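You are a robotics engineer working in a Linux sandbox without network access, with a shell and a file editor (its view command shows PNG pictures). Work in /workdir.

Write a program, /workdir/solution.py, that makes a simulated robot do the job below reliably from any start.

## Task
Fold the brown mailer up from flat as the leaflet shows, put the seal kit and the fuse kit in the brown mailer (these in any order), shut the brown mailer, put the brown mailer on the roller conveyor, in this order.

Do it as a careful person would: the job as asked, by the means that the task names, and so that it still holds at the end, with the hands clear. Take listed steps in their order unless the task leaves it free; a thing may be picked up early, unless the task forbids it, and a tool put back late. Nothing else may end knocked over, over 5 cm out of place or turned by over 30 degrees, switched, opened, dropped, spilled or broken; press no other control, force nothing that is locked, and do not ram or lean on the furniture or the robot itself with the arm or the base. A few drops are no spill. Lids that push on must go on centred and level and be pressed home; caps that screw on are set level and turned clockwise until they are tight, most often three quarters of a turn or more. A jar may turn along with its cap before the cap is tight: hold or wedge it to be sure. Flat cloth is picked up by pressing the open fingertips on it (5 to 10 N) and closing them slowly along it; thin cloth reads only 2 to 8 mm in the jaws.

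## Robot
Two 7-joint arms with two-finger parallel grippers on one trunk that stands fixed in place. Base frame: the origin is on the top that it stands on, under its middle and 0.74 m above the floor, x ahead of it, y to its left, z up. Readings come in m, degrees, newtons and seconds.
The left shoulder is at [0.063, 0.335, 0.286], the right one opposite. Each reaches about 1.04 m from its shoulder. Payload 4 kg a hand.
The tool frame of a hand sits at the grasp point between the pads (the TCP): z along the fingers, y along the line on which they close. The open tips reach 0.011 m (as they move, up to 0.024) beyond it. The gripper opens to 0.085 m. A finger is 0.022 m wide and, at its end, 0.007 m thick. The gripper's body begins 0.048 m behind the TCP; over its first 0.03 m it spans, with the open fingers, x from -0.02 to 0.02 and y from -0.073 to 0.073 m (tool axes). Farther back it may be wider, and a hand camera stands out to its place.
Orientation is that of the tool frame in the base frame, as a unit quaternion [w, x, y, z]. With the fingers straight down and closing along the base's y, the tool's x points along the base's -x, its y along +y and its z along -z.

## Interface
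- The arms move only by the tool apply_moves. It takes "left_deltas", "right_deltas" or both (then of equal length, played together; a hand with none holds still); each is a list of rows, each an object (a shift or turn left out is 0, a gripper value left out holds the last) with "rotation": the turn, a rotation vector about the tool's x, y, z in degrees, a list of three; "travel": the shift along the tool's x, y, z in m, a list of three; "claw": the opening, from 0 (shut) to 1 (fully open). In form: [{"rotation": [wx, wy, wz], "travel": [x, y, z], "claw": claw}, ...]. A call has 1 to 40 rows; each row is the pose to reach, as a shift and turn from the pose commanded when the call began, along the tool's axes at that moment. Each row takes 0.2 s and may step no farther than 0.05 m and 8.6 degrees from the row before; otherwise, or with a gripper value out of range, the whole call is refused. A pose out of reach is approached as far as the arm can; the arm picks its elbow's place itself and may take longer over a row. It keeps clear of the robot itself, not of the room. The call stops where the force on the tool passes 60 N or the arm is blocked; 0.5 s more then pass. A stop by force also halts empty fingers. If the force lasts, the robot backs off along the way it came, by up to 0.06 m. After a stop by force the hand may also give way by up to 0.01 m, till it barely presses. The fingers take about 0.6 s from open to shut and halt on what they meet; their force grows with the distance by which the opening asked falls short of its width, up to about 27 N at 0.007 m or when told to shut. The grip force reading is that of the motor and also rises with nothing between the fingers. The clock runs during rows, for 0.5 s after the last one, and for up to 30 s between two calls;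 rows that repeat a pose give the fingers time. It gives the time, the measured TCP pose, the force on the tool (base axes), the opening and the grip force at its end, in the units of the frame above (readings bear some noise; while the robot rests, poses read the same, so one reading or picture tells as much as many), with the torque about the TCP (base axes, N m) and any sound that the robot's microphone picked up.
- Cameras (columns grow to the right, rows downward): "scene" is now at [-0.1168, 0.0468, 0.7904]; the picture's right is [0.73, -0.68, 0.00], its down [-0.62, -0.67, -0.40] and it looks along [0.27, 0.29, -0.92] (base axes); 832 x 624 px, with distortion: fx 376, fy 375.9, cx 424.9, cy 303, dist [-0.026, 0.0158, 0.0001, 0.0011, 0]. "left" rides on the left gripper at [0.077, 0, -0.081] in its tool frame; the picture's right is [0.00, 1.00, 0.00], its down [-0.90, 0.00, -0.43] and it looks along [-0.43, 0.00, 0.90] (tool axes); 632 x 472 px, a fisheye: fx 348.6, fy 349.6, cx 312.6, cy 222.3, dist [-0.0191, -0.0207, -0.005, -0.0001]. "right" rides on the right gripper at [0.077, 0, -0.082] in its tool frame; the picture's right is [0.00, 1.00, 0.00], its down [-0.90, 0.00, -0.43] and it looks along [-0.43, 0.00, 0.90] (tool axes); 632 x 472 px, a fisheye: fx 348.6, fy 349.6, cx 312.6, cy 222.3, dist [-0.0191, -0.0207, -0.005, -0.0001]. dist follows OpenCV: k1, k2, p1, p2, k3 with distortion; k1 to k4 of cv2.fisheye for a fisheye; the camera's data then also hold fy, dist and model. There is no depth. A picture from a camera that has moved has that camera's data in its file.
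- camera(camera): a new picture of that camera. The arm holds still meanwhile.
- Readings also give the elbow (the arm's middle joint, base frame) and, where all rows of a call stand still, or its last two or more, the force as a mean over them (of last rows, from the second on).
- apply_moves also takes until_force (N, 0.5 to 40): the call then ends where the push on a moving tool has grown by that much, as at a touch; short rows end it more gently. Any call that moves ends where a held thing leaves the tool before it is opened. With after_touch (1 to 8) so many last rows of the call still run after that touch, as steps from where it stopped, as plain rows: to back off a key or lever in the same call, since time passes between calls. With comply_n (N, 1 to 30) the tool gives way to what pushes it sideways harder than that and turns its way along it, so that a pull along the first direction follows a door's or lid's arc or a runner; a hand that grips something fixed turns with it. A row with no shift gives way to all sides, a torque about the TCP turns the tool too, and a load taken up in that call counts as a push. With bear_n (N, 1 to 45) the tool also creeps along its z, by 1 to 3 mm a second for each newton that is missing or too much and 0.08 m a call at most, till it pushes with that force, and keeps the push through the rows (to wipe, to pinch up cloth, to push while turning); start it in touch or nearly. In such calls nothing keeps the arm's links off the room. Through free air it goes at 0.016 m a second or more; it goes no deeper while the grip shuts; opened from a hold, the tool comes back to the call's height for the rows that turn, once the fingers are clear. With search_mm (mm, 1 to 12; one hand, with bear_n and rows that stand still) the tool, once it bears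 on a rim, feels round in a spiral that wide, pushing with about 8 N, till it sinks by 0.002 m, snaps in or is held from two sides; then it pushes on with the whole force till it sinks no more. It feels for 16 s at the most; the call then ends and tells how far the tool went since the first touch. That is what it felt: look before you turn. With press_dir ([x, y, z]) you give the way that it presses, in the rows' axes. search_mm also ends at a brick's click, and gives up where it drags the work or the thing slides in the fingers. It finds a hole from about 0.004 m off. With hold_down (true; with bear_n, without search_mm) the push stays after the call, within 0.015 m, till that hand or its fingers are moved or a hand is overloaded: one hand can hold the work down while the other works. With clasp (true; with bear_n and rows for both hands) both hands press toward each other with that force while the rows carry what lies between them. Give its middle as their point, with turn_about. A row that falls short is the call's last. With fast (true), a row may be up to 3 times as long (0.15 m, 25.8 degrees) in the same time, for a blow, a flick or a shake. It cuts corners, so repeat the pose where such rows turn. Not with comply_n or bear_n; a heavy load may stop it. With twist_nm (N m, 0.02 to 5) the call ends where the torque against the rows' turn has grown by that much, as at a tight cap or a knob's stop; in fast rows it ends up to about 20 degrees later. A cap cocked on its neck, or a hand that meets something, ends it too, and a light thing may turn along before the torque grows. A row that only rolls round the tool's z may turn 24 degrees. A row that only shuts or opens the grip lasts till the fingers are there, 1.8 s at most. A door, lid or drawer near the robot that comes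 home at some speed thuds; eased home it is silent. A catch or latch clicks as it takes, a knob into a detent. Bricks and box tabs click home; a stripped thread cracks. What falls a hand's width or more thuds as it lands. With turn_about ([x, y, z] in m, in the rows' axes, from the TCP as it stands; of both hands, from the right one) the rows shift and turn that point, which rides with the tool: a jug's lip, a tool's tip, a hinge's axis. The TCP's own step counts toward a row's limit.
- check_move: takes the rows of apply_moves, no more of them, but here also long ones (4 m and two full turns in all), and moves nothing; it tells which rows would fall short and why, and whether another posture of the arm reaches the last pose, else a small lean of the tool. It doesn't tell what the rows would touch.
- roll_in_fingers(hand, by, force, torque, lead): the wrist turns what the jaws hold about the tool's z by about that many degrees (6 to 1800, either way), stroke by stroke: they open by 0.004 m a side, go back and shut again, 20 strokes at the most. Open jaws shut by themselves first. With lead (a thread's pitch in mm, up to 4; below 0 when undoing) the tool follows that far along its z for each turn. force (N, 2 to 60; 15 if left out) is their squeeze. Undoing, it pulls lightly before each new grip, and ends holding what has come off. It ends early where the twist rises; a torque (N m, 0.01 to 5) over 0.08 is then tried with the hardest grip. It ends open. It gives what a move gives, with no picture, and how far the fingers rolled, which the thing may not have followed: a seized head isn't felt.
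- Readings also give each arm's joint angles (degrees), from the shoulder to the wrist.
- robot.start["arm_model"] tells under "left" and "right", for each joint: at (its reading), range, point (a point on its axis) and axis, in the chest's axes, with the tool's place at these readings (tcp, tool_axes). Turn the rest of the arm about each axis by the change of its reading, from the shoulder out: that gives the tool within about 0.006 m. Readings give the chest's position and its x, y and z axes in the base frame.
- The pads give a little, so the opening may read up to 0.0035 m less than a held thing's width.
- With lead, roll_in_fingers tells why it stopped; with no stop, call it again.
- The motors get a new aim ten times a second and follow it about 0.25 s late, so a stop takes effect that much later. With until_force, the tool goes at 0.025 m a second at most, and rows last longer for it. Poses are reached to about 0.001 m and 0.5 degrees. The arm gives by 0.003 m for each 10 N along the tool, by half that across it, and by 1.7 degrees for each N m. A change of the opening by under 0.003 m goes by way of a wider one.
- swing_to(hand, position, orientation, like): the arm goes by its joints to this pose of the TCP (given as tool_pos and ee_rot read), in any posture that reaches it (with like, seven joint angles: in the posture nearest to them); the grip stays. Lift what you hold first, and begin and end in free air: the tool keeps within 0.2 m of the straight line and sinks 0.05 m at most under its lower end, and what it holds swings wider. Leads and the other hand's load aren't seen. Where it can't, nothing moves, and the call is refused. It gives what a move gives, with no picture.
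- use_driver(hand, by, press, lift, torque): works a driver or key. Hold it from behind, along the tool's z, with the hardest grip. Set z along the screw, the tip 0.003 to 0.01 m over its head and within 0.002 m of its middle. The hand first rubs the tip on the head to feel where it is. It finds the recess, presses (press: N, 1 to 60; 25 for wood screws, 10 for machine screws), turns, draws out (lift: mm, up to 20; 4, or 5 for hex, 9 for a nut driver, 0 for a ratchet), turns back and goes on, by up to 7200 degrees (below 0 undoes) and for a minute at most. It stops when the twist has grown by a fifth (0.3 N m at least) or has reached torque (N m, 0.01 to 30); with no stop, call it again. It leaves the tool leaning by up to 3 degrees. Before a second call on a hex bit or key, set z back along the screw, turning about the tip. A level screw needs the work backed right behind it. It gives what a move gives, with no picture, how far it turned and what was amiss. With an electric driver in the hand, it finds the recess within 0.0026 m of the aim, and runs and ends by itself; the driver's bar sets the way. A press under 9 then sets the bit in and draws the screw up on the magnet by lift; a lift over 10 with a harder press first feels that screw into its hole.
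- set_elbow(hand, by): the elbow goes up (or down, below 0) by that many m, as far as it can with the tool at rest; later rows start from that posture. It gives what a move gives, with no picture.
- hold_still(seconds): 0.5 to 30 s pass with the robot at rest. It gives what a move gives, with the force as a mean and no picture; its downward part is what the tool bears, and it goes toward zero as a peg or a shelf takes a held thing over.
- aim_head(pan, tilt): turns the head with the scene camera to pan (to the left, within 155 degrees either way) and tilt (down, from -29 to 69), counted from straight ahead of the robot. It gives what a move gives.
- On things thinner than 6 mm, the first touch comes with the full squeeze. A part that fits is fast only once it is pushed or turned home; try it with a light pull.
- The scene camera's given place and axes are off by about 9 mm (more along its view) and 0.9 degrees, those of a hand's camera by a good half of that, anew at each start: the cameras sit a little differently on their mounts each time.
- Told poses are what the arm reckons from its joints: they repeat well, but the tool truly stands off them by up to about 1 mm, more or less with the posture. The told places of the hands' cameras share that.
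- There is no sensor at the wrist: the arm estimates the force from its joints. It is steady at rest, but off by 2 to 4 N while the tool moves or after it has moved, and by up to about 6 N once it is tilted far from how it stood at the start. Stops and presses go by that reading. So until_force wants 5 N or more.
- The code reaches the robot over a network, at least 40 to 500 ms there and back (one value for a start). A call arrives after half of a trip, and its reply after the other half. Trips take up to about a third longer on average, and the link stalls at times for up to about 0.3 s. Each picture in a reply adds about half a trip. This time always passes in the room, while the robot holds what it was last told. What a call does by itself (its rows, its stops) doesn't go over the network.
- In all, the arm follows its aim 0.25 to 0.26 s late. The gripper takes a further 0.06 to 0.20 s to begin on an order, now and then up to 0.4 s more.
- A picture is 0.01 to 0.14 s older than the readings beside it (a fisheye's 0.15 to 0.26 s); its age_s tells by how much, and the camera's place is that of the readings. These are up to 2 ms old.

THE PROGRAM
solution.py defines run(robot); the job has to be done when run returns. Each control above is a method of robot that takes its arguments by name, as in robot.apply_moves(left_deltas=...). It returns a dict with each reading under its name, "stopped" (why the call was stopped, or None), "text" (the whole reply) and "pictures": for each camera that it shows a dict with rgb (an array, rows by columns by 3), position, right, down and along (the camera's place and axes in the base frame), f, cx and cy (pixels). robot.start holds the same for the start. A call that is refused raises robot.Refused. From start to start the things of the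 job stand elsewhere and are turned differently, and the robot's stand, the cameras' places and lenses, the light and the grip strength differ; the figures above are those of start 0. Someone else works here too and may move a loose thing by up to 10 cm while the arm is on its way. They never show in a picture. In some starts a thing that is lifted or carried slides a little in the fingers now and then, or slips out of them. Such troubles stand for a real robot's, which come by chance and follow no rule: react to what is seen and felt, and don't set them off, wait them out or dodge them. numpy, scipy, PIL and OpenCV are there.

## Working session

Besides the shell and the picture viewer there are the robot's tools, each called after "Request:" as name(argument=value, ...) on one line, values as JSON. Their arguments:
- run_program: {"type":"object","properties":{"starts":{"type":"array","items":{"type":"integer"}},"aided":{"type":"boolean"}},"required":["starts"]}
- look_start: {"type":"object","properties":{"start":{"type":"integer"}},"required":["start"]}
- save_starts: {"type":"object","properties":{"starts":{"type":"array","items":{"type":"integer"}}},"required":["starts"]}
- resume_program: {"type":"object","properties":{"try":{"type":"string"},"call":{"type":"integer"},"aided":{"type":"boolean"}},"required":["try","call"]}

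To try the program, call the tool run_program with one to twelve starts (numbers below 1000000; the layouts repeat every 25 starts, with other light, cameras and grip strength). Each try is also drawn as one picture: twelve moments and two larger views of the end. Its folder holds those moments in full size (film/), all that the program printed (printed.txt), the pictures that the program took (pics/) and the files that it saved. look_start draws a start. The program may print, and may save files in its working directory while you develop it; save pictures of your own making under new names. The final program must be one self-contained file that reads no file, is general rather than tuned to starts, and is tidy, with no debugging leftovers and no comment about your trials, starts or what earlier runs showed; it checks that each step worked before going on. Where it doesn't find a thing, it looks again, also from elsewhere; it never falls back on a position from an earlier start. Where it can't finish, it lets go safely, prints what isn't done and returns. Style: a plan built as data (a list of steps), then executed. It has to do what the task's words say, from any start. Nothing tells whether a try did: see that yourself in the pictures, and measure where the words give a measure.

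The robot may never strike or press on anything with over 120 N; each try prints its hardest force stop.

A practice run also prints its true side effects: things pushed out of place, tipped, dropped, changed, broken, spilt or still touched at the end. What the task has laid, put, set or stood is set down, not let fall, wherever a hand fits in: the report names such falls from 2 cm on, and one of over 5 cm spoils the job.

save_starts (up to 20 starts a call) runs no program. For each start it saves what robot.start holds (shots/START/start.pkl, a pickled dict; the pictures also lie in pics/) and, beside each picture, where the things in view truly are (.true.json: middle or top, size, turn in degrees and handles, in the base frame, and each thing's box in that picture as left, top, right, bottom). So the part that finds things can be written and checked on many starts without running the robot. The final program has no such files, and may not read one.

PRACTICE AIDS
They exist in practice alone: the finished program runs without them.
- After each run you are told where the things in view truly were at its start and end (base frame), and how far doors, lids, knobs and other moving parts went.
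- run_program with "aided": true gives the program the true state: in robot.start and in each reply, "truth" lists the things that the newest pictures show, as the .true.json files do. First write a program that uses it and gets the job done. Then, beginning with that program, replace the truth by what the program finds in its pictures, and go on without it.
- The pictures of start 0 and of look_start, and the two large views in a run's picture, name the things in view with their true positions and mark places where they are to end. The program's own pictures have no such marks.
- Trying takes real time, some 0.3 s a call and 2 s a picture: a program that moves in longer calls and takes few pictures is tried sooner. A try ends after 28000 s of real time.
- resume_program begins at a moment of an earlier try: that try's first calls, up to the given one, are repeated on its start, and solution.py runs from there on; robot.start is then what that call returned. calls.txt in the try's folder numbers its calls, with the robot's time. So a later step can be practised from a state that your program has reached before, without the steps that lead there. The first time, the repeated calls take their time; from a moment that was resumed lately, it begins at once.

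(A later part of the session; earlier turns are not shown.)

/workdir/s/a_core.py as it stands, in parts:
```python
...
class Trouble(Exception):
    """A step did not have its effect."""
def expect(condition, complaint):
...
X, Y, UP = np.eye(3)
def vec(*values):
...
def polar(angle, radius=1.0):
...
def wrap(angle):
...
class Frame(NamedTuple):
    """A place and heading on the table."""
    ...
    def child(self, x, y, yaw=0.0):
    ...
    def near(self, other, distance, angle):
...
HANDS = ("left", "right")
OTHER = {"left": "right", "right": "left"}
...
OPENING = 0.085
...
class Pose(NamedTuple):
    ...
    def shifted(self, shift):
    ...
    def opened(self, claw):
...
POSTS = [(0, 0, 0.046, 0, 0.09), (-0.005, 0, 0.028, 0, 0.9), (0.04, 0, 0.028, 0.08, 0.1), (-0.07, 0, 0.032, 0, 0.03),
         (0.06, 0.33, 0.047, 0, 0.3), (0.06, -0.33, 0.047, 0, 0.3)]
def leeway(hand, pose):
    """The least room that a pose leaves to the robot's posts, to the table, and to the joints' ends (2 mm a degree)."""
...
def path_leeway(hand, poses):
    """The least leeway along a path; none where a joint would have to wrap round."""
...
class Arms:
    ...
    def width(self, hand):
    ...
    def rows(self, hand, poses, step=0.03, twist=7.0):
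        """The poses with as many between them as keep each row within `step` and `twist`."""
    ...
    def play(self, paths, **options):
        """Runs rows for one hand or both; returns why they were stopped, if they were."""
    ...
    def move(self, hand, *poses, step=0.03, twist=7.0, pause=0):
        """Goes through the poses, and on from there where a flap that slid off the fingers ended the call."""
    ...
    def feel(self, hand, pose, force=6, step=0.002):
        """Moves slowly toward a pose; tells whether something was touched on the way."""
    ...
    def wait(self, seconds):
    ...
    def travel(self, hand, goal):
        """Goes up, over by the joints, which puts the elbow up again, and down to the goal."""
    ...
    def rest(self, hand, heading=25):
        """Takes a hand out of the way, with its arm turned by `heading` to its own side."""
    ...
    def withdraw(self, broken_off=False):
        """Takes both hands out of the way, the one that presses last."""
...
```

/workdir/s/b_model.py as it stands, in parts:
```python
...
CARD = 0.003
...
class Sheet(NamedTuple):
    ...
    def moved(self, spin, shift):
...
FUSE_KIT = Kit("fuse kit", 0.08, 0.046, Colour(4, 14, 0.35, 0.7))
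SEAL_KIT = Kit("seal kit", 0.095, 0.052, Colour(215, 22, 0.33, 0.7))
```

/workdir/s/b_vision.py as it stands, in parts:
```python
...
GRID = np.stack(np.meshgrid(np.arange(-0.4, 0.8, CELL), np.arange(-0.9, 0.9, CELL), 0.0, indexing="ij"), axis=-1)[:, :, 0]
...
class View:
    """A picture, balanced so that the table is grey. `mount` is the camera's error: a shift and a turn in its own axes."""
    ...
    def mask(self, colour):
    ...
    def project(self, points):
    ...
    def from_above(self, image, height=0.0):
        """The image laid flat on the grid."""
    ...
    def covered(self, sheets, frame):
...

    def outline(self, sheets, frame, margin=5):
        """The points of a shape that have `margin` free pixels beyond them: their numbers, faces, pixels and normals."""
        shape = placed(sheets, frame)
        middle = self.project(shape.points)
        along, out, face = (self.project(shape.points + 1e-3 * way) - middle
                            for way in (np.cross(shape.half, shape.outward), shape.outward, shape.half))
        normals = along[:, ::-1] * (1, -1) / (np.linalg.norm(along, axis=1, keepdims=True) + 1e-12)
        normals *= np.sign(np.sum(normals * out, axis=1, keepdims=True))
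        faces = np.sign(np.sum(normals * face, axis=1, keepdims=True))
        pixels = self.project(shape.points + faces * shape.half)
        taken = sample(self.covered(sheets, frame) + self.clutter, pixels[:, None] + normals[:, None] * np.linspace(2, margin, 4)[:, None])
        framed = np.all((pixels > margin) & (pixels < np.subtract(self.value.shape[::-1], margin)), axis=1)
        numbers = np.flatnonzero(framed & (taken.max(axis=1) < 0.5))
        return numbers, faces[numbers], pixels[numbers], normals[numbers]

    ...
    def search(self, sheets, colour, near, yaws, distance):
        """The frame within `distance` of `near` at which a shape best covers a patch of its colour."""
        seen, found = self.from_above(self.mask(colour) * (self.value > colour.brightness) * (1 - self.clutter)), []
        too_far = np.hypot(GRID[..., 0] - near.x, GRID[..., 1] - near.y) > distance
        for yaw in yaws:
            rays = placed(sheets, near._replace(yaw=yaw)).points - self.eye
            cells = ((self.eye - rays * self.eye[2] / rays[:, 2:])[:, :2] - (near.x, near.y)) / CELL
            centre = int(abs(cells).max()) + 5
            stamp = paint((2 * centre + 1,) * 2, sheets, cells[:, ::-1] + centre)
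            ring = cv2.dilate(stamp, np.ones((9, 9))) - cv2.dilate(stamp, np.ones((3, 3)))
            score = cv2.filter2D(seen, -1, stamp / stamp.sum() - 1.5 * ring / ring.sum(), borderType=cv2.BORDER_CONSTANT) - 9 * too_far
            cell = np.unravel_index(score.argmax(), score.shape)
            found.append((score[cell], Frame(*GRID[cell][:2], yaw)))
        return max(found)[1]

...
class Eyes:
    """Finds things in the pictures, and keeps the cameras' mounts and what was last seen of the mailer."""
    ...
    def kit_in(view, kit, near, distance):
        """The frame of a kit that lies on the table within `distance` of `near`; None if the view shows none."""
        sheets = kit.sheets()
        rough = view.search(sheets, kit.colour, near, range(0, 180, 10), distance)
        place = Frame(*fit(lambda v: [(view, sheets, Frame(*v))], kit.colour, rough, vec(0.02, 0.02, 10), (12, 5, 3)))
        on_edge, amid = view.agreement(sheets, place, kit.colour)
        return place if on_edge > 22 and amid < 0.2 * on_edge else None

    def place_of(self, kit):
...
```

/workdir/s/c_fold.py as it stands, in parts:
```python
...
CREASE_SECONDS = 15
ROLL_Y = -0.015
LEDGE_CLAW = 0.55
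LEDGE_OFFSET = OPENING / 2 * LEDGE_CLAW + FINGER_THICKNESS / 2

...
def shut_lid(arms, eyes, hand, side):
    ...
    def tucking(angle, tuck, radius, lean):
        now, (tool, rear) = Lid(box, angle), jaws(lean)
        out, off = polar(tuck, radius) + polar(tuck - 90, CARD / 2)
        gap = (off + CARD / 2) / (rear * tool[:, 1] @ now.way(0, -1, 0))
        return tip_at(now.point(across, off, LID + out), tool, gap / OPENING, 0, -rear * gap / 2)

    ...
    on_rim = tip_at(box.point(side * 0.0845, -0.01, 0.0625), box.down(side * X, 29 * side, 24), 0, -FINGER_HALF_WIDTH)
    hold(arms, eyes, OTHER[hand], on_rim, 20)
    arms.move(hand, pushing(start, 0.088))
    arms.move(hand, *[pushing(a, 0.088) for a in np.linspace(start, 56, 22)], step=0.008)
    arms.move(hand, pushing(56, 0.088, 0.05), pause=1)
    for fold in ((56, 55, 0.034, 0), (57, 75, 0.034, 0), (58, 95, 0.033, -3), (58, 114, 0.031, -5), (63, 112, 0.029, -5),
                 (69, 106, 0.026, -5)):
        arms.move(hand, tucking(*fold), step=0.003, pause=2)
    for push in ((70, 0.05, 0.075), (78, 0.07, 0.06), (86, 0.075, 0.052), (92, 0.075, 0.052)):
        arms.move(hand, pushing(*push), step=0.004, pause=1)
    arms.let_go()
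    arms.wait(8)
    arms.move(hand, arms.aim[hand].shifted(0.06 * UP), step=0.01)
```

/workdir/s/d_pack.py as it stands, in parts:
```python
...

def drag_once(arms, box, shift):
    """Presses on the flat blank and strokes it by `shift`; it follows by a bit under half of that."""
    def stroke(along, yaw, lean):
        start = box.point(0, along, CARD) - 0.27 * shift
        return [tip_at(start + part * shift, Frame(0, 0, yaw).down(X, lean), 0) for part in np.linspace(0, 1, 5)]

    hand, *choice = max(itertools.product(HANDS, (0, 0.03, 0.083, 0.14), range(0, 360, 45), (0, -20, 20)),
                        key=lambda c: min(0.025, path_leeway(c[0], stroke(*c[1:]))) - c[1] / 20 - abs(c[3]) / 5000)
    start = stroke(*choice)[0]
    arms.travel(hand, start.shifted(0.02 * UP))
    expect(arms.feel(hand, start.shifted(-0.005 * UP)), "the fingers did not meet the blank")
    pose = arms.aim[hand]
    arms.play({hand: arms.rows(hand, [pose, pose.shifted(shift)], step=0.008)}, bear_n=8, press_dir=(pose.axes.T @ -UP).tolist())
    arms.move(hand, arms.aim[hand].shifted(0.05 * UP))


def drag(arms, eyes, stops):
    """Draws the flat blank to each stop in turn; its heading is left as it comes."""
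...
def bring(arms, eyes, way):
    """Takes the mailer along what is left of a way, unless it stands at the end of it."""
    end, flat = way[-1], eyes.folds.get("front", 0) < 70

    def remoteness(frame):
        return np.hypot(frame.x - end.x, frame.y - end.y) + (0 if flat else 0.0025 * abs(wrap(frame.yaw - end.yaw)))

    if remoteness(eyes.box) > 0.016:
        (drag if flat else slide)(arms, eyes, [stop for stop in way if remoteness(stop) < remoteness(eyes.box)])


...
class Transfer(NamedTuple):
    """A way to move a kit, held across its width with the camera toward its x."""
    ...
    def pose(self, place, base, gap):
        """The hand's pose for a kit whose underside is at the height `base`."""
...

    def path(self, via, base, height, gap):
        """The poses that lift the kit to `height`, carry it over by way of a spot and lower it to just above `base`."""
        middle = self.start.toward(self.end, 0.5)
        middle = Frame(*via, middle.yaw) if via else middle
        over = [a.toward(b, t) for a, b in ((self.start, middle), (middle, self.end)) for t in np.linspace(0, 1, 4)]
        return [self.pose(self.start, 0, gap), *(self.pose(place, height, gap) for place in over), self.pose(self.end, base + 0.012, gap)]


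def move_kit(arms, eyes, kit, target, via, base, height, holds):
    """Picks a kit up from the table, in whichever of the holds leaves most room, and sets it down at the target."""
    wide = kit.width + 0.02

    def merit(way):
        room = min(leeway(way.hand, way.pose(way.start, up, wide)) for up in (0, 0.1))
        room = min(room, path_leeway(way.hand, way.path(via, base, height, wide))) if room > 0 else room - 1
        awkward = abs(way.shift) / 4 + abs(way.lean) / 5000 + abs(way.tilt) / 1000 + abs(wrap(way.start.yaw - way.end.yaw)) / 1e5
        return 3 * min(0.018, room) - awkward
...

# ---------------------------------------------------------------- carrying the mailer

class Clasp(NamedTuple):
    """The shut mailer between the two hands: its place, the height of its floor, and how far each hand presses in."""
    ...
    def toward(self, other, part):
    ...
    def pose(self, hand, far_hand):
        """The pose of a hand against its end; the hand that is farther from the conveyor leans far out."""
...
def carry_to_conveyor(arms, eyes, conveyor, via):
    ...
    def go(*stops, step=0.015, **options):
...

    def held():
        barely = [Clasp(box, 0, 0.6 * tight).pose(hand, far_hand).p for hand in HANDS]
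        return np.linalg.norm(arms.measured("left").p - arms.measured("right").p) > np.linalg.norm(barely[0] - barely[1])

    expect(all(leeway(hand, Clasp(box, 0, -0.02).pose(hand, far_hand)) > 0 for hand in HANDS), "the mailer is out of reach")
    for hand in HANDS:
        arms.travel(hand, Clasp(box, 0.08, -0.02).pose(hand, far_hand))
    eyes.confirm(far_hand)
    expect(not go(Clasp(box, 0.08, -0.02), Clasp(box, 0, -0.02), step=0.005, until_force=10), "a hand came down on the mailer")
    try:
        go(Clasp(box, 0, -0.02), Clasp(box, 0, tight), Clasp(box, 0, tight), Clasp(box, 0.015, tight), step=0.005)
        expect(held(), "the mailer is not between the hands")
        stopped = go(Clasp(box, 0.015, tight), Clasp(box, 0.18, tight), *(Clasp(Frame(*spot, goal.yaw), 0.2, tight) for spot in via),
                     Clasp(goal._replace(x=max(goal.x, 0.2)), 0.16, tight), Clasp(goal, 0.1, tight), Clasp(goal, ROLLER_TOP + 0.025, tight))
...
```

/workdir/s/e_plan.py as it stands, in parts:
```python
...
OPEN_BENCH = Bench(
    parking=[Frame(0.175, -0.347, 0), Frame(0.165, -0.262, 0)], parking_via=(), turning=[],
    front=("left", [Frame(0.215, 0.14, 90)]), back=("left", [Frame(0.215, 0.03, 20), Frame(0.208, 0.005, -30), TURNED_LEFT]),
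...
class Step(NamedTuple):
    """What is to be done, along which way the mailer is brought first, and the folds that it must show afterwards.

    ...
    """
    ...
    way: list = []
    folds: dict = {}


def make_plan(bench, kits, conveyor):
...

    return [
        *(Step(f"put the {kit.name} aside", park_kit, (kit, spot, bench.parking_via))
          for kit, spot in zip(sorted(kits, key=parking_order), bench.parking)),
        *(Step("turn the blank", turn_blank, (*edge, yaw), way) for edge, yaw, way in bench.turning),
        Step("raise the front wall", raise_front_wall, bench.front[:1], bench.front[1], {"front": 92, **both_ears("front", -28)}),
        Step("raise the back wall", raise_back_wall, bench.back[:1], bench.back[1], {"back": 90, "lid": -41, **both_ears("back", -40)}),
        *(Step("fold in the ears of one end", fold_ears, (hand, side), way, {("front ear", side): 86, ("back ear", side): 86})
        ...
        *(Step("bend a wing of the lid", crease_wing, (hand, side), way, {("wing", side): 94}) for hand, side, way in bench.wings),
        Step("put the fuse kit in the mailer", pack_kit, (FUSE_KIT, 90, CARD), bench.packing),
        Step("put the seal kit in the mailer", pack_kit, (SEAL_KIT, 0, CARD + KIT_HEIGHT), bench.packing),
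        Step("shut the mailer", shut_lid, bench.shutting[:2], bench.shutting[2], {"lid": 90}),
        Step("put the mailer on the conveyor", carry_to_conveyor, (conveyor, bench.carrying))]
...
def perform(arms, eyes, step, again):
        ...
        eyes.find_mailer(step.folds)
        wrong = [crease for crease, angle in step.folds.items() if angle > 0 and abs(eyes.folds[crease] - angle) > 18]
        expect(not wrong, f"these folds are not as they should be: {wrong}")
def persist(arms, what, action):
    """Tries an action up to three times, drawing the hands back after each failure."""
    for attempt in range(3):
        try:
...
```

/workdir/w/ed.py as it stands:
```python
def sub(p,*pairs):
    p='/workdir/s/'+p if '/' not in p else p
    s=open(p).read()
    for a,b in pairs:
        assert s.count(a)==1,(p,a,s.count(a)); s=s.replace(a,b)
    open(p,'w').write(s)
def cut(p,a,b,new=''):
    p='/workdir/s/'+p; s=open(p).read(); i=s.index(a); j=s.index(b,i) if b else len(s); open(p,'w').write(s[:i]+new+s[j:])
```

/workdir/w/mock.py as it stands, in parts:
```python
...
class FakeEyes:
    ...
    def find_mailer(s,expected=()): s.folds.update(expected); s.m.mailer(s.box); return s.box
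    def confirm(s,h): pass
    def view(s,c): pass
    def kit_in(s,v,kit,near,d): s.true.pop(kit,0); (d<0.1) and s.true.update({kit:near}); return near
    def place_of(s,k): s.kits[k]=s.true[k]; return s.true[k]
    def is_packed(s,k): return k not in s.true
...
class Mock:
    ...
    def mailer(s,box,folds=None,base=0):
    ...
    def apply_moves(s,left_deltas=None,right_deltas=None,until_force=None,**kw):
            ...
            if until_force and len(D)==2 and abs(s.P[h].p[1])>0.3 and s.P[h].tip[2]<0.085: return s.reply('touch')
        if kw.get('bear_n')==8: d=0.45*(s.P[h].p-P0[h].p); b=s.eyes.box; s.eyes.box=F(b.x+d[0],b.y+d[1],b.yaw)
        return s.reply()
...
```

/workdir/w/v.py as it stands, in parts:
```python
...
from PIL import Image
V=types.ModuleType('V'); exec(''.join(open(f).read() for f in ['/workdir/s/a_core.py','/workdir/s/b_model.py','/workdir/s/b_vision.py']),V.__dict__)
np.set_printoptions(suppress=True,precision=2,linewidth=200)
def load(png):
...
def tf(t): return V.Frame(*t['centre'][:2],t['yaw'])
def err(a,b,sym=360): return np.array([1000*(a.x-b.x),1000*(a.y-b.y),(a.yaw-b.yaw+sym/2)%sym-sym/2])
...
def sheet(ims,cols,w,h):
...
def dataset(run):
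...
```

View /workdir/w/a.png

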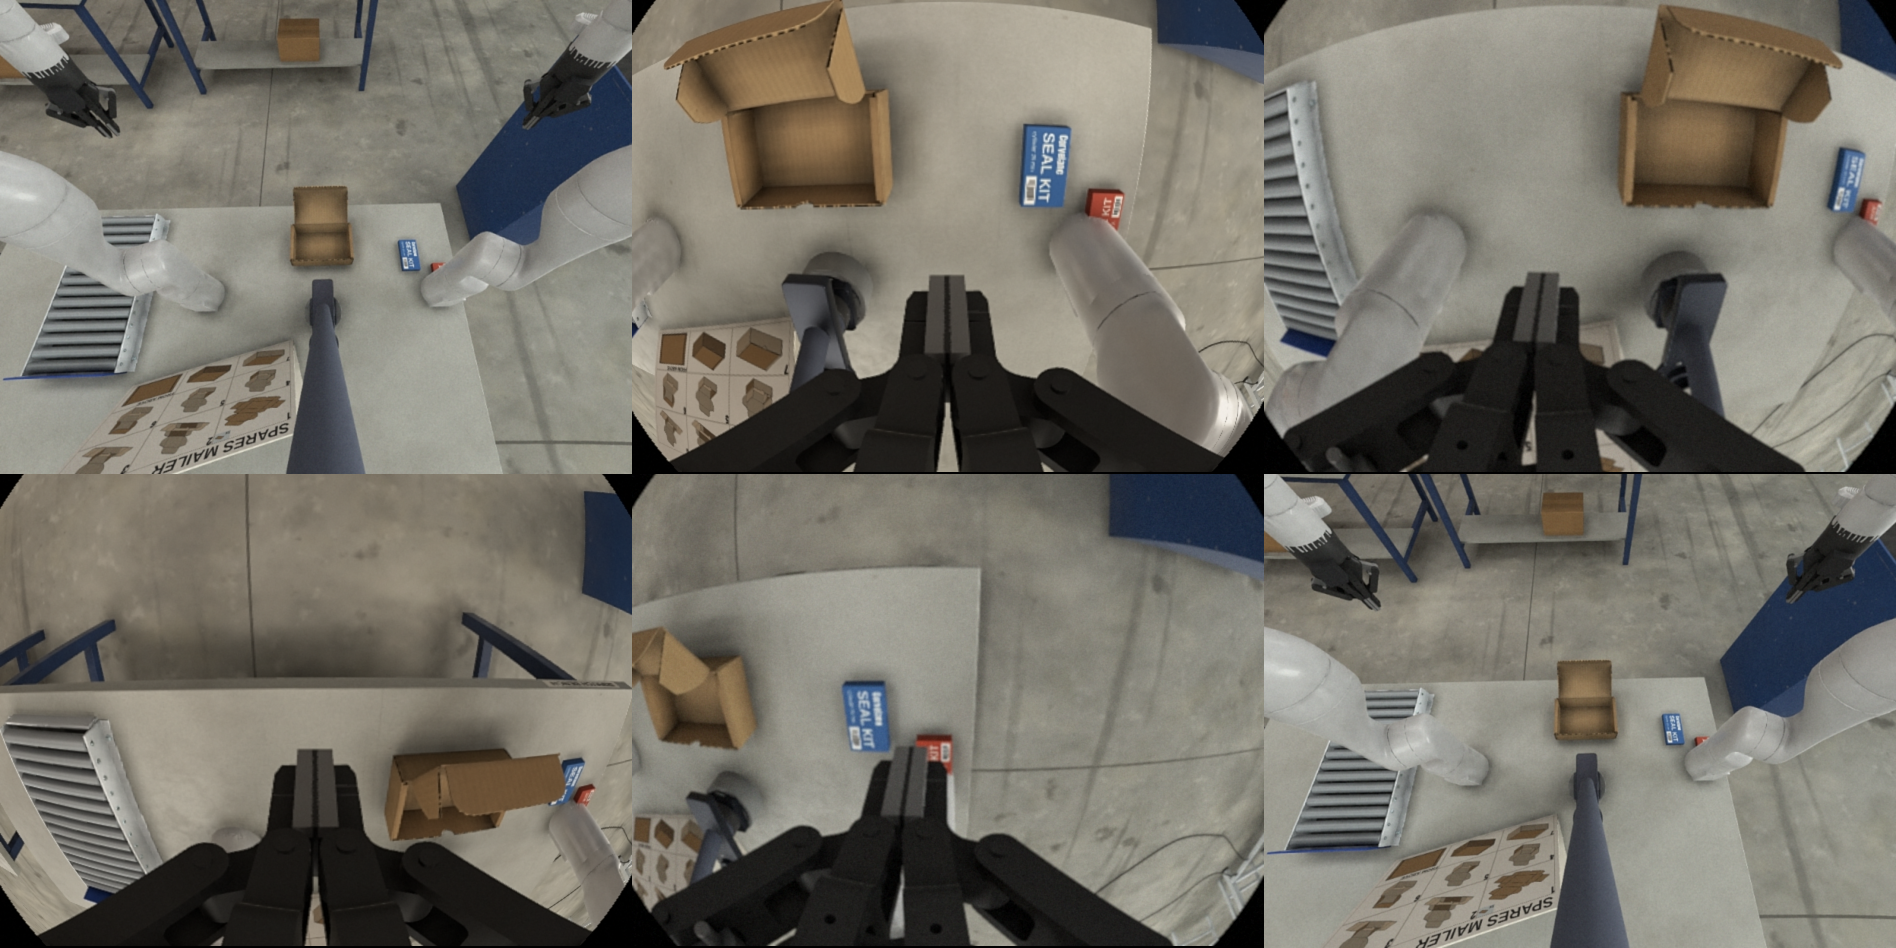

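```bash
cd /workdir; cat > /tmp/e.py <<'EOF'
import sys; sys.path.insert(0,'/workdir/w')
from ed import *
# vision
sub('b_vision.py',('''    def outline(self, sheets, frame, margin=5):''','''    def hide_posts(self):
        """Counts what lies behind the feet of the robot's posts as clutter."""
        ring, hidden = np.array([(*polar(angle), 0) for angle in range(0, 360, 20)]), np.zeros(self.value.shape, np.uint8)
        for x, y, radius, bottom, top in POSTS:
            points = np.vstack([vec(x, y, z) + radius * ring for z in (bottom, min(top, 0.12))])
            cv2.fillConvexPoly(hidden, cv2.convexHull(np.int32(np.clip(self.project(points), -2000, 2000))), 1)
        self.clutter = np.maximum(self.clutter, hidden)

    def outline(self, sheets, frame, margin=5):'''),
('''        too_far = np.hypot(GRID[..., 0] - near.x, GRID[..., 1] - near.y) > distance
''','''        unseen, too_far = self.from_above(self.clutter), np.hypot(GRID[..., 0] - near.x, GRID[..., 1] - near.y) > distance
'''),
('''            score = cv2.filter2D(seen, -1, stamp / stamp.sum() - 1.5 * ring / ring.sum(), borderType=cv2.BORDER_CONSTANT) - 9 * too_far
''','''            inside, around = (cv2.filter2D(image, -1, kernel / kernel.sum(), borderType=cv2.BORDER_CONSTANT)
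                              for image, kernel in ((seen + 0.2 * unseen, stamp), (seen, ring)))
            score = inside - 1.5 * around - 9 * too_far
'''),
('''        sheets = kit.sheets()
        rough =''','''        sheets = kit.sheets()
        view.hide_posts()
        rough ='''),
('''        return place if on_edge > 22 and amid < 0.2 * on_edge else None
''','''        return place if on_edge > max(14, len(view.outline(sheets, place)[0]) / 2, 5 * amid) else None

    def slip_of(self, hand, kit, place, base):
        """How far along its length a kit sits from the place and height at which a hand should be holding it."""
        view, sheets = self.view(hand), [sheet.moved(np.eye(3), base * UP) for sheet in kit.sheets()]
        evidence = np.where(view.mask(kit.colour), 1, -0.5 * (view.value > 0.3))
        return max(np.arange(-0.036, 0.037, 0.002), key=lambda slip: np.sum(evidence[view.covered(sheets, place.child(slip, 0)) > 0]))
'''))
# shutting
sub('c_fold.py',('''        gap = (off + CARD / 2) / (rear''','''        gap = (off + CARD / 2 - LID_GIVE) / (rear'''),
('''ROLL_Y = -0.015
''','''ROLL_Y = -0.015
LID_GIVE = 0.004
'''),('((70, 0.05, 0.075), (78, 0.07, 0.06), (86,','((77, 0.052, 0.075), (82, 0.07, 0.06), (87,'))
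# dragging
sub('d_pack.py',('it follows by a bit under half of that.','it follows by `FOLLOW` of that.'),
('''def drag_once(''','''FOLLOW = 0.57


def drag_once('''),('''- 0.27 * shift''','''- (1 - FOLLOW) / 2 * shift'''),('start.shifted(-0.005 * UP)','start.shifted(-0.012 * UP)'),
('''    arms.move(hand, arms.aim[hand].shifted(0.05 * UP))


def drag(''','''    arms.play({hand: arms.rows(hand, [arms.aim[hand].shifted(0.05 * UP)])})


def drag('''),('/ 0.45)','/ FOLLOW)'),
('''    if remoteness(eyes.box) > 0.016:''','''    if remoteness(eyes.box) > 0.016 and eyes.folds.get("lid", 0) < 20:'''),
('''    try:
        go(Clasp(box, 0, -0.02)''','''    eyes.confirm(far_hand)
    try:
        go(Clasp(box, 0, -0.02)'''))
cut('d_pack.py','def move_kit(','# ---------------------------------------------------------------- carrying','''class Errand(NamedTuple):
    """Where a kit is to go: onto what height, how high up and over which spot, and in which holds it may be taken."""
    kit: Kit
    target: Frame
    base: float
    height: float
    via: tuple
    holds: list

    def path(self, way, gap):
        """The poses that lift the kit, carry it over and lower it to just above its target."""
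        middle = way.start.toward(way.end, 0.5)
        middle = Frame(*self.via, middle.yaw) if self.via else middle
        over = [a.toward(b, t) for a, b in ((way.start, middle), (middle, way.end)) for t in np.linspace(0, 1, 4)]
        return [way.pose(way.start, 0, gap), *(way.pose(place, self.height, gap) for place in over), way.pose(way.end, self.base + 0.012, gap)]

    def room(self, way):
        wide = self.kit.width + 0.02
        room = min(leeway(way.hand, way.pose(way.start, up, wide)) for up in (0, 0.1))
        return min(room, path_leeway(way.hand, self.path(way, wide))) if room > -0.005 else room - 1

    def best_way(self, place):
        """The way to take the kit from this place that leaves enough room and is least awkward."""
        def merit(way):
            awkward = abs(way.shift) / 4 + abs(way.lean) / 5000 + abs(way.tilt) / 1000 + abs(wrap(way.start.yaw - way.end.yaw)) / 1e5
            return 3 * min(0.018, self.room(way)) - awkward

        return max((Transfer(hand, *held, place.child(0, 0, first), self.target.child(0, 0, last))
                    for hand, held, first, last in itertools.product(HANDS, self.holds, (0, 180), (0, 180))), key=merit)


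def hover_over_kit(arms, eyes, errand):
    """Brings an open hand over the kit, wherever it lies by now; returns the way to move it from there."""
    kit, place = errand.kit, eyes.place_of(errand.kit)
    del eyes.kits[kit]
    for _ in range(3):
        way = errand.best_way(place)
        expect(errand.room(way) > -0.005, f"the {kit.name} is out of reach")
        arms.rest(OTHER[way.hand], 75)
        arms.travel(way.hand, way.pose(way.start, 0.1, kit.width + 0.02))
        arms.wait(0.5)
        expect(place := eyes.kit_in(eyes.view(way.hand), kit, way.start, 0.13), f"the {kit.name} is not where it was")
        place = place._replace(yaw=way.start.yaw + wrap(2 * (place.yaw - way.start.yaw)) / 2)
        if place.near(way.start, 0.015, 10):
            return way._replace(start=place)
        arms.rest(way.hand)
    raise Trouble(f"the {kit.name} does not keep its place")


def move_kit(arms, eyes, errand):
    """Picks a kit up from the table and sets it down at its target, allowing for how it sits in the fingers."""
    kit, way = errand.kit, hover_over_kit(arms, eyes, errand)
    hand, wide = way.hand, kit.width + 0.02

    def carry(*poses):
        stopped = arms.play({hand: arms.rows(hand, [pose.opened(0) for pose in poses], step=0.018)})
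        expect(not stopped and arms.width(hand) > kit.width / 2, f"the {kit.name} did not get there: {stopped}")

    grasp, *over, _ = errand.path(way, kit.width)
    arms.move(hand, way.pose(way.start, 0.03, wide))
    expect(not arms.feel(hand, way.pose(way.start, 0, wide), 8, 0.004), f"the fingers came down on the {kit.name}")
    arms.move(hand, grasp.opened(0), pause=2)
    expect(abs(arms.width(hand) - kit.width) < 0.006, f"the {kit.name} is not between the fingers")
    carry(*over, over[-1])
    way = way._replace(shift=way.shift - eyes.slip_of(hand, kit, way.end, errand.height))
    carry(*errand.path(way, kit.width)[-2:])
    arms.feel(hand, arms.aim[hand].shifted(-0.018 * UP), 5)
    loose = arms.aim[hand].shifted(0.001 * UP).opened((kit.width + 0.005) / OPENING)
    arms.move(hand, loose, pause=3)
    arms.move(hand, loose.shifted(0.1 * UP), step=0.015)
    return hand


def beside_mast(place):
    return place.x < 0.06 and abs(place.y) < 0.25


def park_kit(arms, eyes, kit, spot, via):
    """Puts a kit down out of the way of the folding; one that lies beside the mast is first drawn clear of it."""
    holds = list(itertools.product((0, -0.02, 0.02, -0.03, 0.03), (0, -14, 14, -28, 28, -38, 38, -48, 48), (0, -8, 8)))
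    place = eyes.place_of(kit)
    for target, over in [(place._replace(x=0.17), ()), (spot, via)] if beside_mast(place) else [(spot, via)]:
        hand = move_kit(arms, eyes, Errand(kit, target, 0, 0.03, over, holds))
        arms.wait(0.5)
        expect(place := eyes.kit_in(eyes.view(hand), kit, target, 0.03), f"the {kit.name} does not lie where it was put")
        eyes.kits[kit] = place


def pack_kit(arms, eyes, kit, spot, yaw, base):
    """Lays a kit in the middle of the open mailer. One that an upright hand cannot fetch is first put back on its spot."""
    if eyes.is_packed(kit):
        return
    via = min((eyes.box.child(0.2 * side, 0) for side in (1, -1)), key=lambda end: np.hypot(end.x - spot.x, end.y - spot.y))
    errand = Errand(kit, eyes.box.child(0, 0.001, yaw), base, 0.085, via[:2], [(0, 0, 0)])
    if errand.room(errand.best_way(eyes.place_of(kit))) < 0.002:
        park_kit(arms, eyes, kit, spot, ())
    move_kit(arms, eyes, errand)
    arms.withdraw()
    expect(eyes.is_packed(kit), f"the {kit.name} is not seen in the mailer")


''')
cut('d_pack.py','''
    def path(self, via, base''','''

class Errand''','')
sub('e_plan.py',('Frame(0.175, -0.347, 0), Frame(0.165, -0.262, 0)','Frame(0.215, -0.347, 0), Frame(0.2, -0.265, 0)'),
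('''    folds: dict = {}
''','''    folds: dict = {}
    slack: float = 18
'''),
('''    return [
        *(Step(f"put the {kit.name} aside", park_kit, (kit, spot, bench.parking_via))
          for kit, spot in zip(sorted(kits, key=parking_order), bench.parking)),
''','''    spots = dict(zip(sorted(kits, key=parking_order), bench.parking))
    return [
        *(Step(f"put the {kit.name} aside", park_kit, (kit, spot, bench.parking_via)) for kit, spot in spots.items()),
'''),
('''        Step("raise the back wall"''','''        Step("measure the mailer from all sides", lambda arms, eyes: eyes.calibrate(1), (), bench.back[1]),
        Step("raise the back wall"'''),
('(FUSE_KIT, 90, CARD)','(FUSE_KIT, spots[FUSE_KIT], 90, CARD)'),('(SEAL_KIT, 0, CARD','(SEAL_KIT, spots[SEAL_KIT], 0, CARD'),
('{"lid": 90})','{"lid": 90}, 7)'),('- angle) > 18]','- angle) > step.slack]'),('up to three times','up to four times'),('for attempt in range(3)','for attempt in range(4)'))
sub('/workdir/w/mock.py',('''    def confirm(s,h): pass
''','''    def confirm(s,h): pass
    def calibrate(s,n): pass
    def slip_of(s,*a): return 0
'''),('d=0.45*(','d=0.57*('))
EOF
python3 /tmp/e.py; sed -n '/^class Transfer/,/^class Errand/p' s/d_pack.py; cat > /tmp/q.py <<'EOF'
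import sys; sys.path.insert(0,'/workdir/w')
from v import *
for run in ('040_start32','040_start12','040_start44','040_start45'):
    E=pickle.load(open(sorted(glob.glob(f'/workdir/runs/{run}/eyes_*.pkl'))[0],'rb')); D=dataset(run); n=ok=0
    for d in D:
        if d['cam']=='scene' and d['t']>130 and n%5 and d['t']<1300: n+=1; continue
        n+=1
        for kit in (V.FUSE_KIT,V.SEAL_KIT):
            v=V.View(d['cam'],load(d['f']),E['greys'][d['cam']],E['mounts'][d['cam']]); t=d['T'].get(kit.name)
            p=V.Eyes.kit_in(v,kit,V.WORKPLACE,0.65)
            e=err(p,tf(t),180) if p and t else None
            if p and (e is None or abs(e).max()>4) or (run=='040_start32' and d['t']>1300 and kit is V.FUSE_KIT and d['t']<1380): print(run,d['f'][-13:],d['t'],kit.name,p and np.round(p,3),e,t and t['centre'])
            ok+=bool(p)
    print(run,len(D),ok)
EOF
time python3 /tmp/q.py
```

```text
class Transfer(NamedTuple):
    """A way to move a kit, held across its width with the camera toward its x."""
    hand: str
    shift: float    # of the grip, along the kit
    lean: float     # of the hand, along the kit
    tilt: float     # of the hand, across the kit
    start: Frame
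    end: Frame

    def pose(self, place, base, gap):
        """The hand's pose for a kit whose underside is at the height `base`."""
        height = base + 0.007 + FINGER_HALF_WIDTH * 0.6 * abs(np.sin(np.radians(self.lean)))
        return tip_at(place.point(self.shift, 0, height), place.down(X, self.lean, self.tilt), gap / OPENING)


class Errand(NamedTuple):
040_start32 043_scene.png 86 seal kit [ 0.29 -0.13 80.35] [ 4.03  1.18 -1.65] [0.286, -0.132, 0.009]
040_start32 046_scene.png 86 seal kit [ 0.29 -0.13 80.39] [ 4.03  1.21 -1.62] [0.286, -0.132, 0.009]
040_start32 047_scene.png 86 seal kit [ 0.29 -0.13 80.18] [ 4.03  1.2  -1.82] [0.286, -0.132, 0.009]
040_start32 049_scene.png 86 seal kit [ 0.29 -0.13 80.42] [ 4.06  1.24 -1.58] [0.286, -0.132, 0.009]
040_start32 /130_left.png 231 seal kit [ 0.16 -0.27  0.03] [-3.6  -4.18  0.03] [0.166, -0.263, 0.009]
040_start32 194_right.png 378 seal kit [ 0.16 -0.26 -0.35] [-4.87  0.22 -0.35] [0.166, -0.263, 0.009]
040_start32 216_scene.png 432 fuse kit [ 0.18 -0.35 -2.68] [ 4.54 -1.61 -2.68] [0.176, -0.347, 0.009]
040_start32 216_scene.png 432 seal kit [ 0.17 -0.26 -1.1 ] [ 4.24 -1.15 -1.1 ] [0.166, -0.263, 0.009]
040_start32 263_scene.png 558 fuse kit [ 0.18 -0.35 -2.64] [ 4.53 -1.64 -2.64] [0.176, -0.347, 0.009]
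040_start32 287_scene.png 623 fuse kit [ 0.18 -0.35 -2.67] [ 4.61 -1.53 -2.67] [0.176, -0.347, 0.009]
040_start32 394_scene.png 887 fuse kit [ 0.18 -0.35 -2.66] [ 4.63 -1.72 -2.66] [0.176, -0.347, 0.009]
040_start32 394_scene.png 887 seal kit [ 0.17 -0.26 -1.28] [ 4.22 -1.29 -1.29] [0.166, -0.263, 0.009]
040_start32 414_scene.png 937 fuse kit [ 0.18 -0.35 -2.53] [ 4.47 -1.55 -2.53] [0.176, -0.347, 0.009]
040_start32 414_scene.png 937 seal kit [ 0.17 -0.26 -0.87] [ 4.23 -1.04 -0.87] [0.166, -0.263, 0.009]
040_start32 458_scene.png 1038 fuse kit [ 0.18 -0.35 -2.51] [ 4.66 -1.51 -2.51] [0.176, -0.347, 0.009]
040_start32 458_scene.png 1038 seal kit [ 0.17 -0.26 -1.2 ] [ 4.32 -1.08 -1.2 ] [0.166, -0.263, 0.009]
040_start32 /496_left.png 1125 seal kit [ 0.16 -0.27 -4.62] [-3.25 -4.24 -4.62] [0.166, -0.263, 0.009]
040_start32 503_scene.png 1140 fuse kit [ 0.18 -0.35 -2.51] [ 4.53 -1.62 -2.51] [0.176, -0.347, 0.009]
040_start32 /527_left.png 1203 seal kit [ 0.14 -0.27 -5.48] [-24.05  -2.25  -5.48] [0.166, -0.263, 0.009]
040_start32 528_right.png 1203 seal kit [ 0.16 -0.26  0.35] [-4.55  0.26  0.35] [0.166, -0.263, 0.009]
040_start32 539_scene.png 1230 fuse kit [ 0.18 -0.35 -2.19] [ 4.56 -1.54 -2.19] [0.176, -0.347, 0.009]
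040_start32 539_scene.png 1230 seal kit [ 0.17 -0.26 -0.91] [ 4.21 -1.13 -0.91] [0.166, -0.263, 0.009]
040_start32 /558_left.png 1280 seal kit [ 0.14 -0.27  8.57] [-26.2   -4.4    8.57] [0.166, -0.263, 0.009]
040_start32 560_scene.png 1280 fuse kit [ 0.18 -0.35 -2.49] [ 4.67 -1.5  -2.49] [0.176, -0.347, 0.009]
040_start32 580_scene.png 1321 fuse kit None None [0.098, -0.349, 0.009]
040_start32 580_scene.png 1321 seal kit [ 0.17 -0.26 -1.22] [ 4.15 -1.12 -1.22] [0.166, -0.263, 0.009]
040_start32 581_scene.png 1321 fuse kit None None [0.098, -0.349, 0.009]
040_start32 581_scene.png 1321 seal kit [ 0.17 -0.26 -1.34] [ 4.29 -1.18 -1.34] [0.166, -0.263, 0.009]
040_start32 582_scene.png 1321 fuse kit None None [0.098, -0.349, 0.009]
040_start32 582_scene.png 1321 seal kit [ 0.17 -0.26 -1.18] [ 4.29 -1.14 -1.18] [0.166, -0.263, 0.009]
040_start32 /587_left.png 1332 fuse kit [ 0.1  -0.35 -1.54] [-1.13  0.41 -1.54] [0.098, -0.349, 0.009]
040_start32 595_right.png 1348 fuse kit None None [0.098, -0.349, 0.009]
040_start32 /603_left.png 1363 fuse kit None None [0.098, -0.349, 0.009]
040_start32 611_right.png 1374 fuse kit None None [0.098, -0.349, 0.009]
040_start32 615_scene.png 1378 fuse kit None None [0.098, -0.349, 0.009]
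040_start32 616_scene.png 1378 fuse kit None None [0.098, -0.349, 0.009]
040_start32 616_scene.png 1378 seal kit [ 0.17 -0.26 -1.34] [ 4.31 -1.09 -1.34] [0.166, -0.263, 0.009]
040_start32 617_scene.png 1378 fuse kit None None [0.098, -0.349, 0.009]
040_start32 617_scene.png 1378 seal kit [ 0.17 -0.26 -1.15] [ 4.25 -1.09 -1.15] [0.166, -0.263, 0.009]
040_start32 122 67
040_start12 010_scene.png 22 seal kit [  0.15  -0.22 116.49] [ 5.69  1.97 -0.51] [0.143, -0.224, 0.009]
040_start12 /016_left.png 34 seal kit [  0.15  -0.22 117.25] [ 5.7  -0.16  0.25] [0.143, -0.224, 0.009]
040_start12 032_right.png 66 seal kit [  0.15  -0.22 117.01] [5.11 0.94 0.01] [0.143, -0.224, 0.009]
040_start12 038_right.png 81 seal kit [  0.15  -0.22 116.59] [ 4.52  2.22 -0.41] [0.143, -0.224, 0.009]
040_start12 044_scene.png 93 seal kit [  0.15  -0.22 116.47] [ 5.69  1.96 -0.53] [0.143, -0.224, 0.009]
040_start12 045_scene.png 93 seal kit [  0.15  -0.22 116.45] [ 5.71  1.93 -0.55] [0.143, -0.224, 0.009]
040_start12 046_scene.png 93 seal kit [  0.15  -0.22 116.49] [ 5.69  1.95 -0.51] [0.143, -0.224, 0.009]
040_start12 047_scene.png 93 seal kit [  0.15  -0.22 116.49] [ 5.68  1.95 -0.51] [0.143, -0.224, 0.009]
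040_start12 048_scene.png 93 seal kit [  0.15  -0.22 116.52] [ 5.66  1.96 -0.48] [0.143, -0.224, 0.009]
040_start12 049_scene.png 93 seal kit [  0.15  -0.22 116.47] [ 5.69  1.94 -0.53] [0.143, -0.224, 0.009]
040_start12 050_scene.png 93 seal kit [  0.15  -0.22 116.46] [ 5.7   1.95 -0.54] [0.143, -0.224, 0.009]
040_start12 051_scene.png 93 seal kit [  0.15  -0.22 116.53] [ 5.69  1.91 -0.47] [0.143, -0.224, 0.009]
040_start12 141_scene.png 269 fuse kit [ 0.17 -0.26 -0.91] [ 6.95  2.5  -0.91] [0.167, -0.263, 0.009]
040_start12 141_scene.png 269 seal kit [ 0.18 -0.34 -1.38] [ 5.79  2.15 -0.38] [0.176, -0.347, 0.009]
040_start12 180_scene.png 366 fuse kit [ 0.17 -0.26 -0.89] [ 6.96  2.51 -0.89] [0.167, -0.263, 0.009]
040_start12 180_scene.png 366 seal kit [ 0.18 -0.34 -1.36] [ 5.79  2.13 -0.37] [0.176, -0.347, 0.009]
040_start12 /181_left.png 366 fuse kit [ 0.18 -0.27  0.31] [ 9.84 -7.84  0.31] [0.167, -0.263, 0.009]
040_start12 /181_left.png 366 seal kit [ 0.18 -0.36 -3.02] [ 9.35 -8.67 -2.02] [0.176, -0.347, 0.009]
040_start12 /239_left.png 528 fuse kit [ 0.18 -0.27  0.17] [10.31 -6.89  0.17] [0.167, -0.263, 0.009]
040_start12 246_scene.png 543 fuse kit [ 0.17 -0.26 -0.47] [ 7.01  2.57 -0.47] [0.167, -0.263, 0.009]
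040_start12 246_scene.png 543 seal kit [ 0.18 -0.34 -1.11] [ 5.95  2.   -0.11] [0.176, -0.347, 0.009]
040_start12 /247_left.png 543 fuse kit [ 0.17 -0.26  0.98] [ 6.38 -0.96  0.98] [0.167, -0.263, 0.009]
040_start12 /273_left.png 621 fuse kit [ 0.18 -0.27 -0.28] [ 9.53 -6.82 -0.29] [0.167, -0.263, 0.009]
040_start12 274_right.png 621 seal kit [  0.17  -0.35 173.14] [-1.67  0.65 -5.86] [0.176, -0.347, 0.009]
040_start12 289_scene.png 659 fuse kit [ 0.17 -0.26 -1.09] [ 6.95  2.43 -1.09] [0.167, -0.263, 0.009]
040_start12 289_scene.png 659 seal kit [ 0.18 -0.34 -1.35] [ 5.81  2.1  -0.35] [0.176, -0.347, 0.009]
040_start12 320_scene.png 750 fuse kit [ 0.17 -0.26 -1.02] [ 6.97  2.46 -1.02] [0.167, -0.263, 0.009]
040_start12 320_scene.png 750 seal kit [ 0.18 -0.34 -1.31] [ 5.78  2.09 -0.31] [0.176, -0.347, 0.009]
040_start12 397_scene.png 932 fuse kit [ 0.17 -0.26 -0.82] [ 6.99  2.53 -0.82] [0.167, -0.263, 0.009]
040_start12 397_scene.png 932 seal kit [ 0.18 -0.34 -1.29] [ 5.92  2.08 -0.29] [0.176, -0.347, 0.009]
040_start12 /398_left.png 932 fuse kit [ 0.17 -0.27  1.93] [ 8.24 -1.58  1.93] [0.167, -0.263, 0.009]
040_start12 /444_left.png 1048 fuse kit [ 0.18 -0.27 -0.21] [ 9.55 -6.76 -0.21] [0.167, -0.263, 0.009]
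040_start12 /444_left.png 1048 seal kit [ 0.18 -0.35 -1.24] [ 9.39 -7.29 -0.24] [0.176, -0.347, 0.009]
040_start12 460_scene.png 1083 fuse kit [ 0.17 -0.26 -0.38] [ 7.08  2.64 -0.38] [0.167, -0.263, 0.009]
040_start12 460_scene.png 1083 seal kit [ 0.18 -0.34 -1.24] [ 5.93  2.09 -0.24] [0.176, -0.347, 0.009]
040_start12 /484_left.png 1137 fuse kit [ 0.18 -0.27  0.25] [ 9.42 -7.    0.25] [0.167, -0.263, 0.009]
040_start12 /515_left.png 1216 fuse kit [ 0.16 -0.27  0.5 ] [-6.37 -6.55  0.5 ] [0.167, -0.263, 0.009]
040_start12 522_scene.png 1232 fuse kit [ 0.17 -0.26 -0.42] [ 7.03  2.61 -0.42] [0.167, -0.263, 0.009]
040_start12 522_scene.png 1232 seal kit [ 0.18 -0.34 -1.22] [ 5.91  2.03 -0.22] [0.176, -0.347, 0.009]
040_start12 547_right.png 1297 seal kit [  0.17  -0.34 170.64] [-0.69  1.9  -8.36] [0.176, -0.347, 0.009]
040_start12 571_scene.png 1349 fuse kit [0.21 0.01 0.48] [5.68 2.48 0.49] [0.203, 0.003, 0.012]
040_start12 571_scene.png 1349 seal kit [ 0.18 -0.34 -1.63] [ 5.82  2.51 -0.63] [0.176, -0.347, 0.009]
040_start12 572_scene.png 1349 fuse kit [0.21 0.01 0.56] [5.64 2.46 0.56] [0.203, 0.003, 0.012]
040_start12 572_scene.png 1349 seal kit [ 0.18 -0.34 -1.63] [ 5.82  2.56 -0.63] [0.176, -0.347, 0.009]
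040_start12 573_scene.png 1349 fuse kit [0.21 0.01 0.43] [5.68 2.46 0.43] [0.203, 0.003, 0.012]
040_start12 573_scene.png 1349 seal kit [ 0.18 -0.34 -1.66] [ 5.8   2.57 -0.66] [0.176, -0.347, 0.009]
040_start12 595_scene.png 1400 seal kit [ 0.21  0.   90.  ] [11.17  1.19 -1.  ] [0.201, 0.003, 0.029]
040_start12 596_scene.png 1400 seal kit [ 0.21  0.   89.96] [11.2   1.18 -1.04] [0.201, 0.003, 0.029]
040_start12 604_scene.png 1421 seal kit [ 0.21  0.   89.83] [11.19  1.49 -1.17] [0.201, 0.003, 0.029]
040_start12 605_right.png 1421 seal kit [ 0.19  0.06 90.35] [-9.47 53.78 -0.65] [0.201, 0.003, 0.029]
040_start12 609_scene.png 1433 seal kit [ 0.21  0.   89.89] [11.16  1.48 -1.11] [0.201, 0.003, 0.029]
040_start12 128 80
040_start44 /016_left.png 33 seal kit [ -0.01   0.15 130.76] [-4.82 -4.   12.76] [-0.004, 0.151, 0.009]
040_start44 138_scene.png 238 fuse kit [ 0.58  0.32 89.53] [-1.11 -5.54 -0.47] [0.58, 0.324, 0.009]
040_start44 138_scene.png 238 seal kit [ 0.58  0.2  89.08] [ 0.04 -4.36 -0.92] [0.581, 0.199, 0.009]
040_start44 194_scene.png 364 fuse kit [ 0.58  0.32 89.42] [-1.06 -5.74 -0.58] [0.58, 0.324, 0.009]
040_start44 194_scene.png 364 seal kit [ 0.58  0.2  89.25] [-0.01 -4.45 -0.76] [0.581, 0.199, 0.009]
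040_start44 222_scene.png 420 fuse kit [ 0.58  0.32 89.44] [-1.02 -5.53 -0.57] [0.58, 0.324, 0.009]
040_start44 222_scene.png 420 seal kit [ 0.58  0.19 89.21] [ 0.04 -4.52 -0.79] [0.581, 0.199, 0.009]
040_start44 249_scene.png 479 fuse kit [ 0.58  0.32 89.61] [-1.12 -5.66 -0.4 ] [0.58, 0.324, 0.009]
040_start44 249_scene.png 479 seal kit [ 0.58  0.19 89.31] [-0.03 -4.52 -0.69] [0.581, 0.199, 0.009]
040_start44 275_scene.png 530 fuse kit [ 0.58  0.32 89.84] [-1.23 -5.54 -0.16] [0.58, 0.324, 0.009]
040_start44 275_scene.png 530 seal kit [ 0.58  0.2  89.26] [ 0.07 -4.45 -0.74] [0.581, 0.199, 0.009]
040_start44 302_scene.png 591 fuse kit [ 0.58  0.32 89.58] [-1.11 -5.44 -0.42] [0.58, 0.324, 0.009]
040_start44 302_scene.png 591 seal kit [ 0.58  0.19 89.15] [ 0.12 -4.5  -0.85] [0.581, 0.199, 0.009]
040_start44 53 40
040_start45 032_right.png 65 fuse kit [ 0.01 -0.1  27.69] [-1.4   7.17 10.69] [0.012, -0.108, 0.009]
040_start45 166_scene.png 328 seal kit [ 0.18 -0.35  0.25] [4.48 0.93 0.25] [0.177, -0.347, 0.009]
040_start45 /499_left.png 1158 fuse kit [ 0.17 -0.27 -0.48] [ 0.69 -4.04 -0.49] [0.166, -0.263, 0.009]
040_start45 /499_left.png 1158 seal kit [ 0.18 -0.35  0.79] [ 4.53 -3.58  0.79] [0.177, -0.347, 0.009]
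040_start45 /530_left.png 1238 fuse kit [ 0.15 -0.27 -2.42] [-16.8   -2.87  -2.42] [0.166, -0.263, 0.009]
040_start45 /530_left.png 1238 seal kit [ 0.13 -0.35  8.85] [-42.92  -6.69   8.85] [0.177, -0.347, 0.009]
040_start45 610_scene.png 1418 seal kit [ 0.2  0.  89.7] [ 9.1   1.08 -1.3 ] [0.195, -0.001, 0.029]
040_start45 611_scene.png 1418 seal kit [ 0.2   0.   89.67] [ 9.05  1.14 -1.33] [0.195, -0.001, 0.029]
040_start45 619_scene.png 1439 seal kit [ 0.2   0.   89.64] [ 9.06  1.14 -1.36] [0.195, -0.001, 0.029]
040_start45 624_scene.png 1452 seal kit [ 0.2   0.   89.67] [ 9.01  1.05 -1.33] [0.195, -0.001, 0.029]
040_start45 124 87
real	2m54.008s
user	2m53.790s
sys	0m0.840s
```

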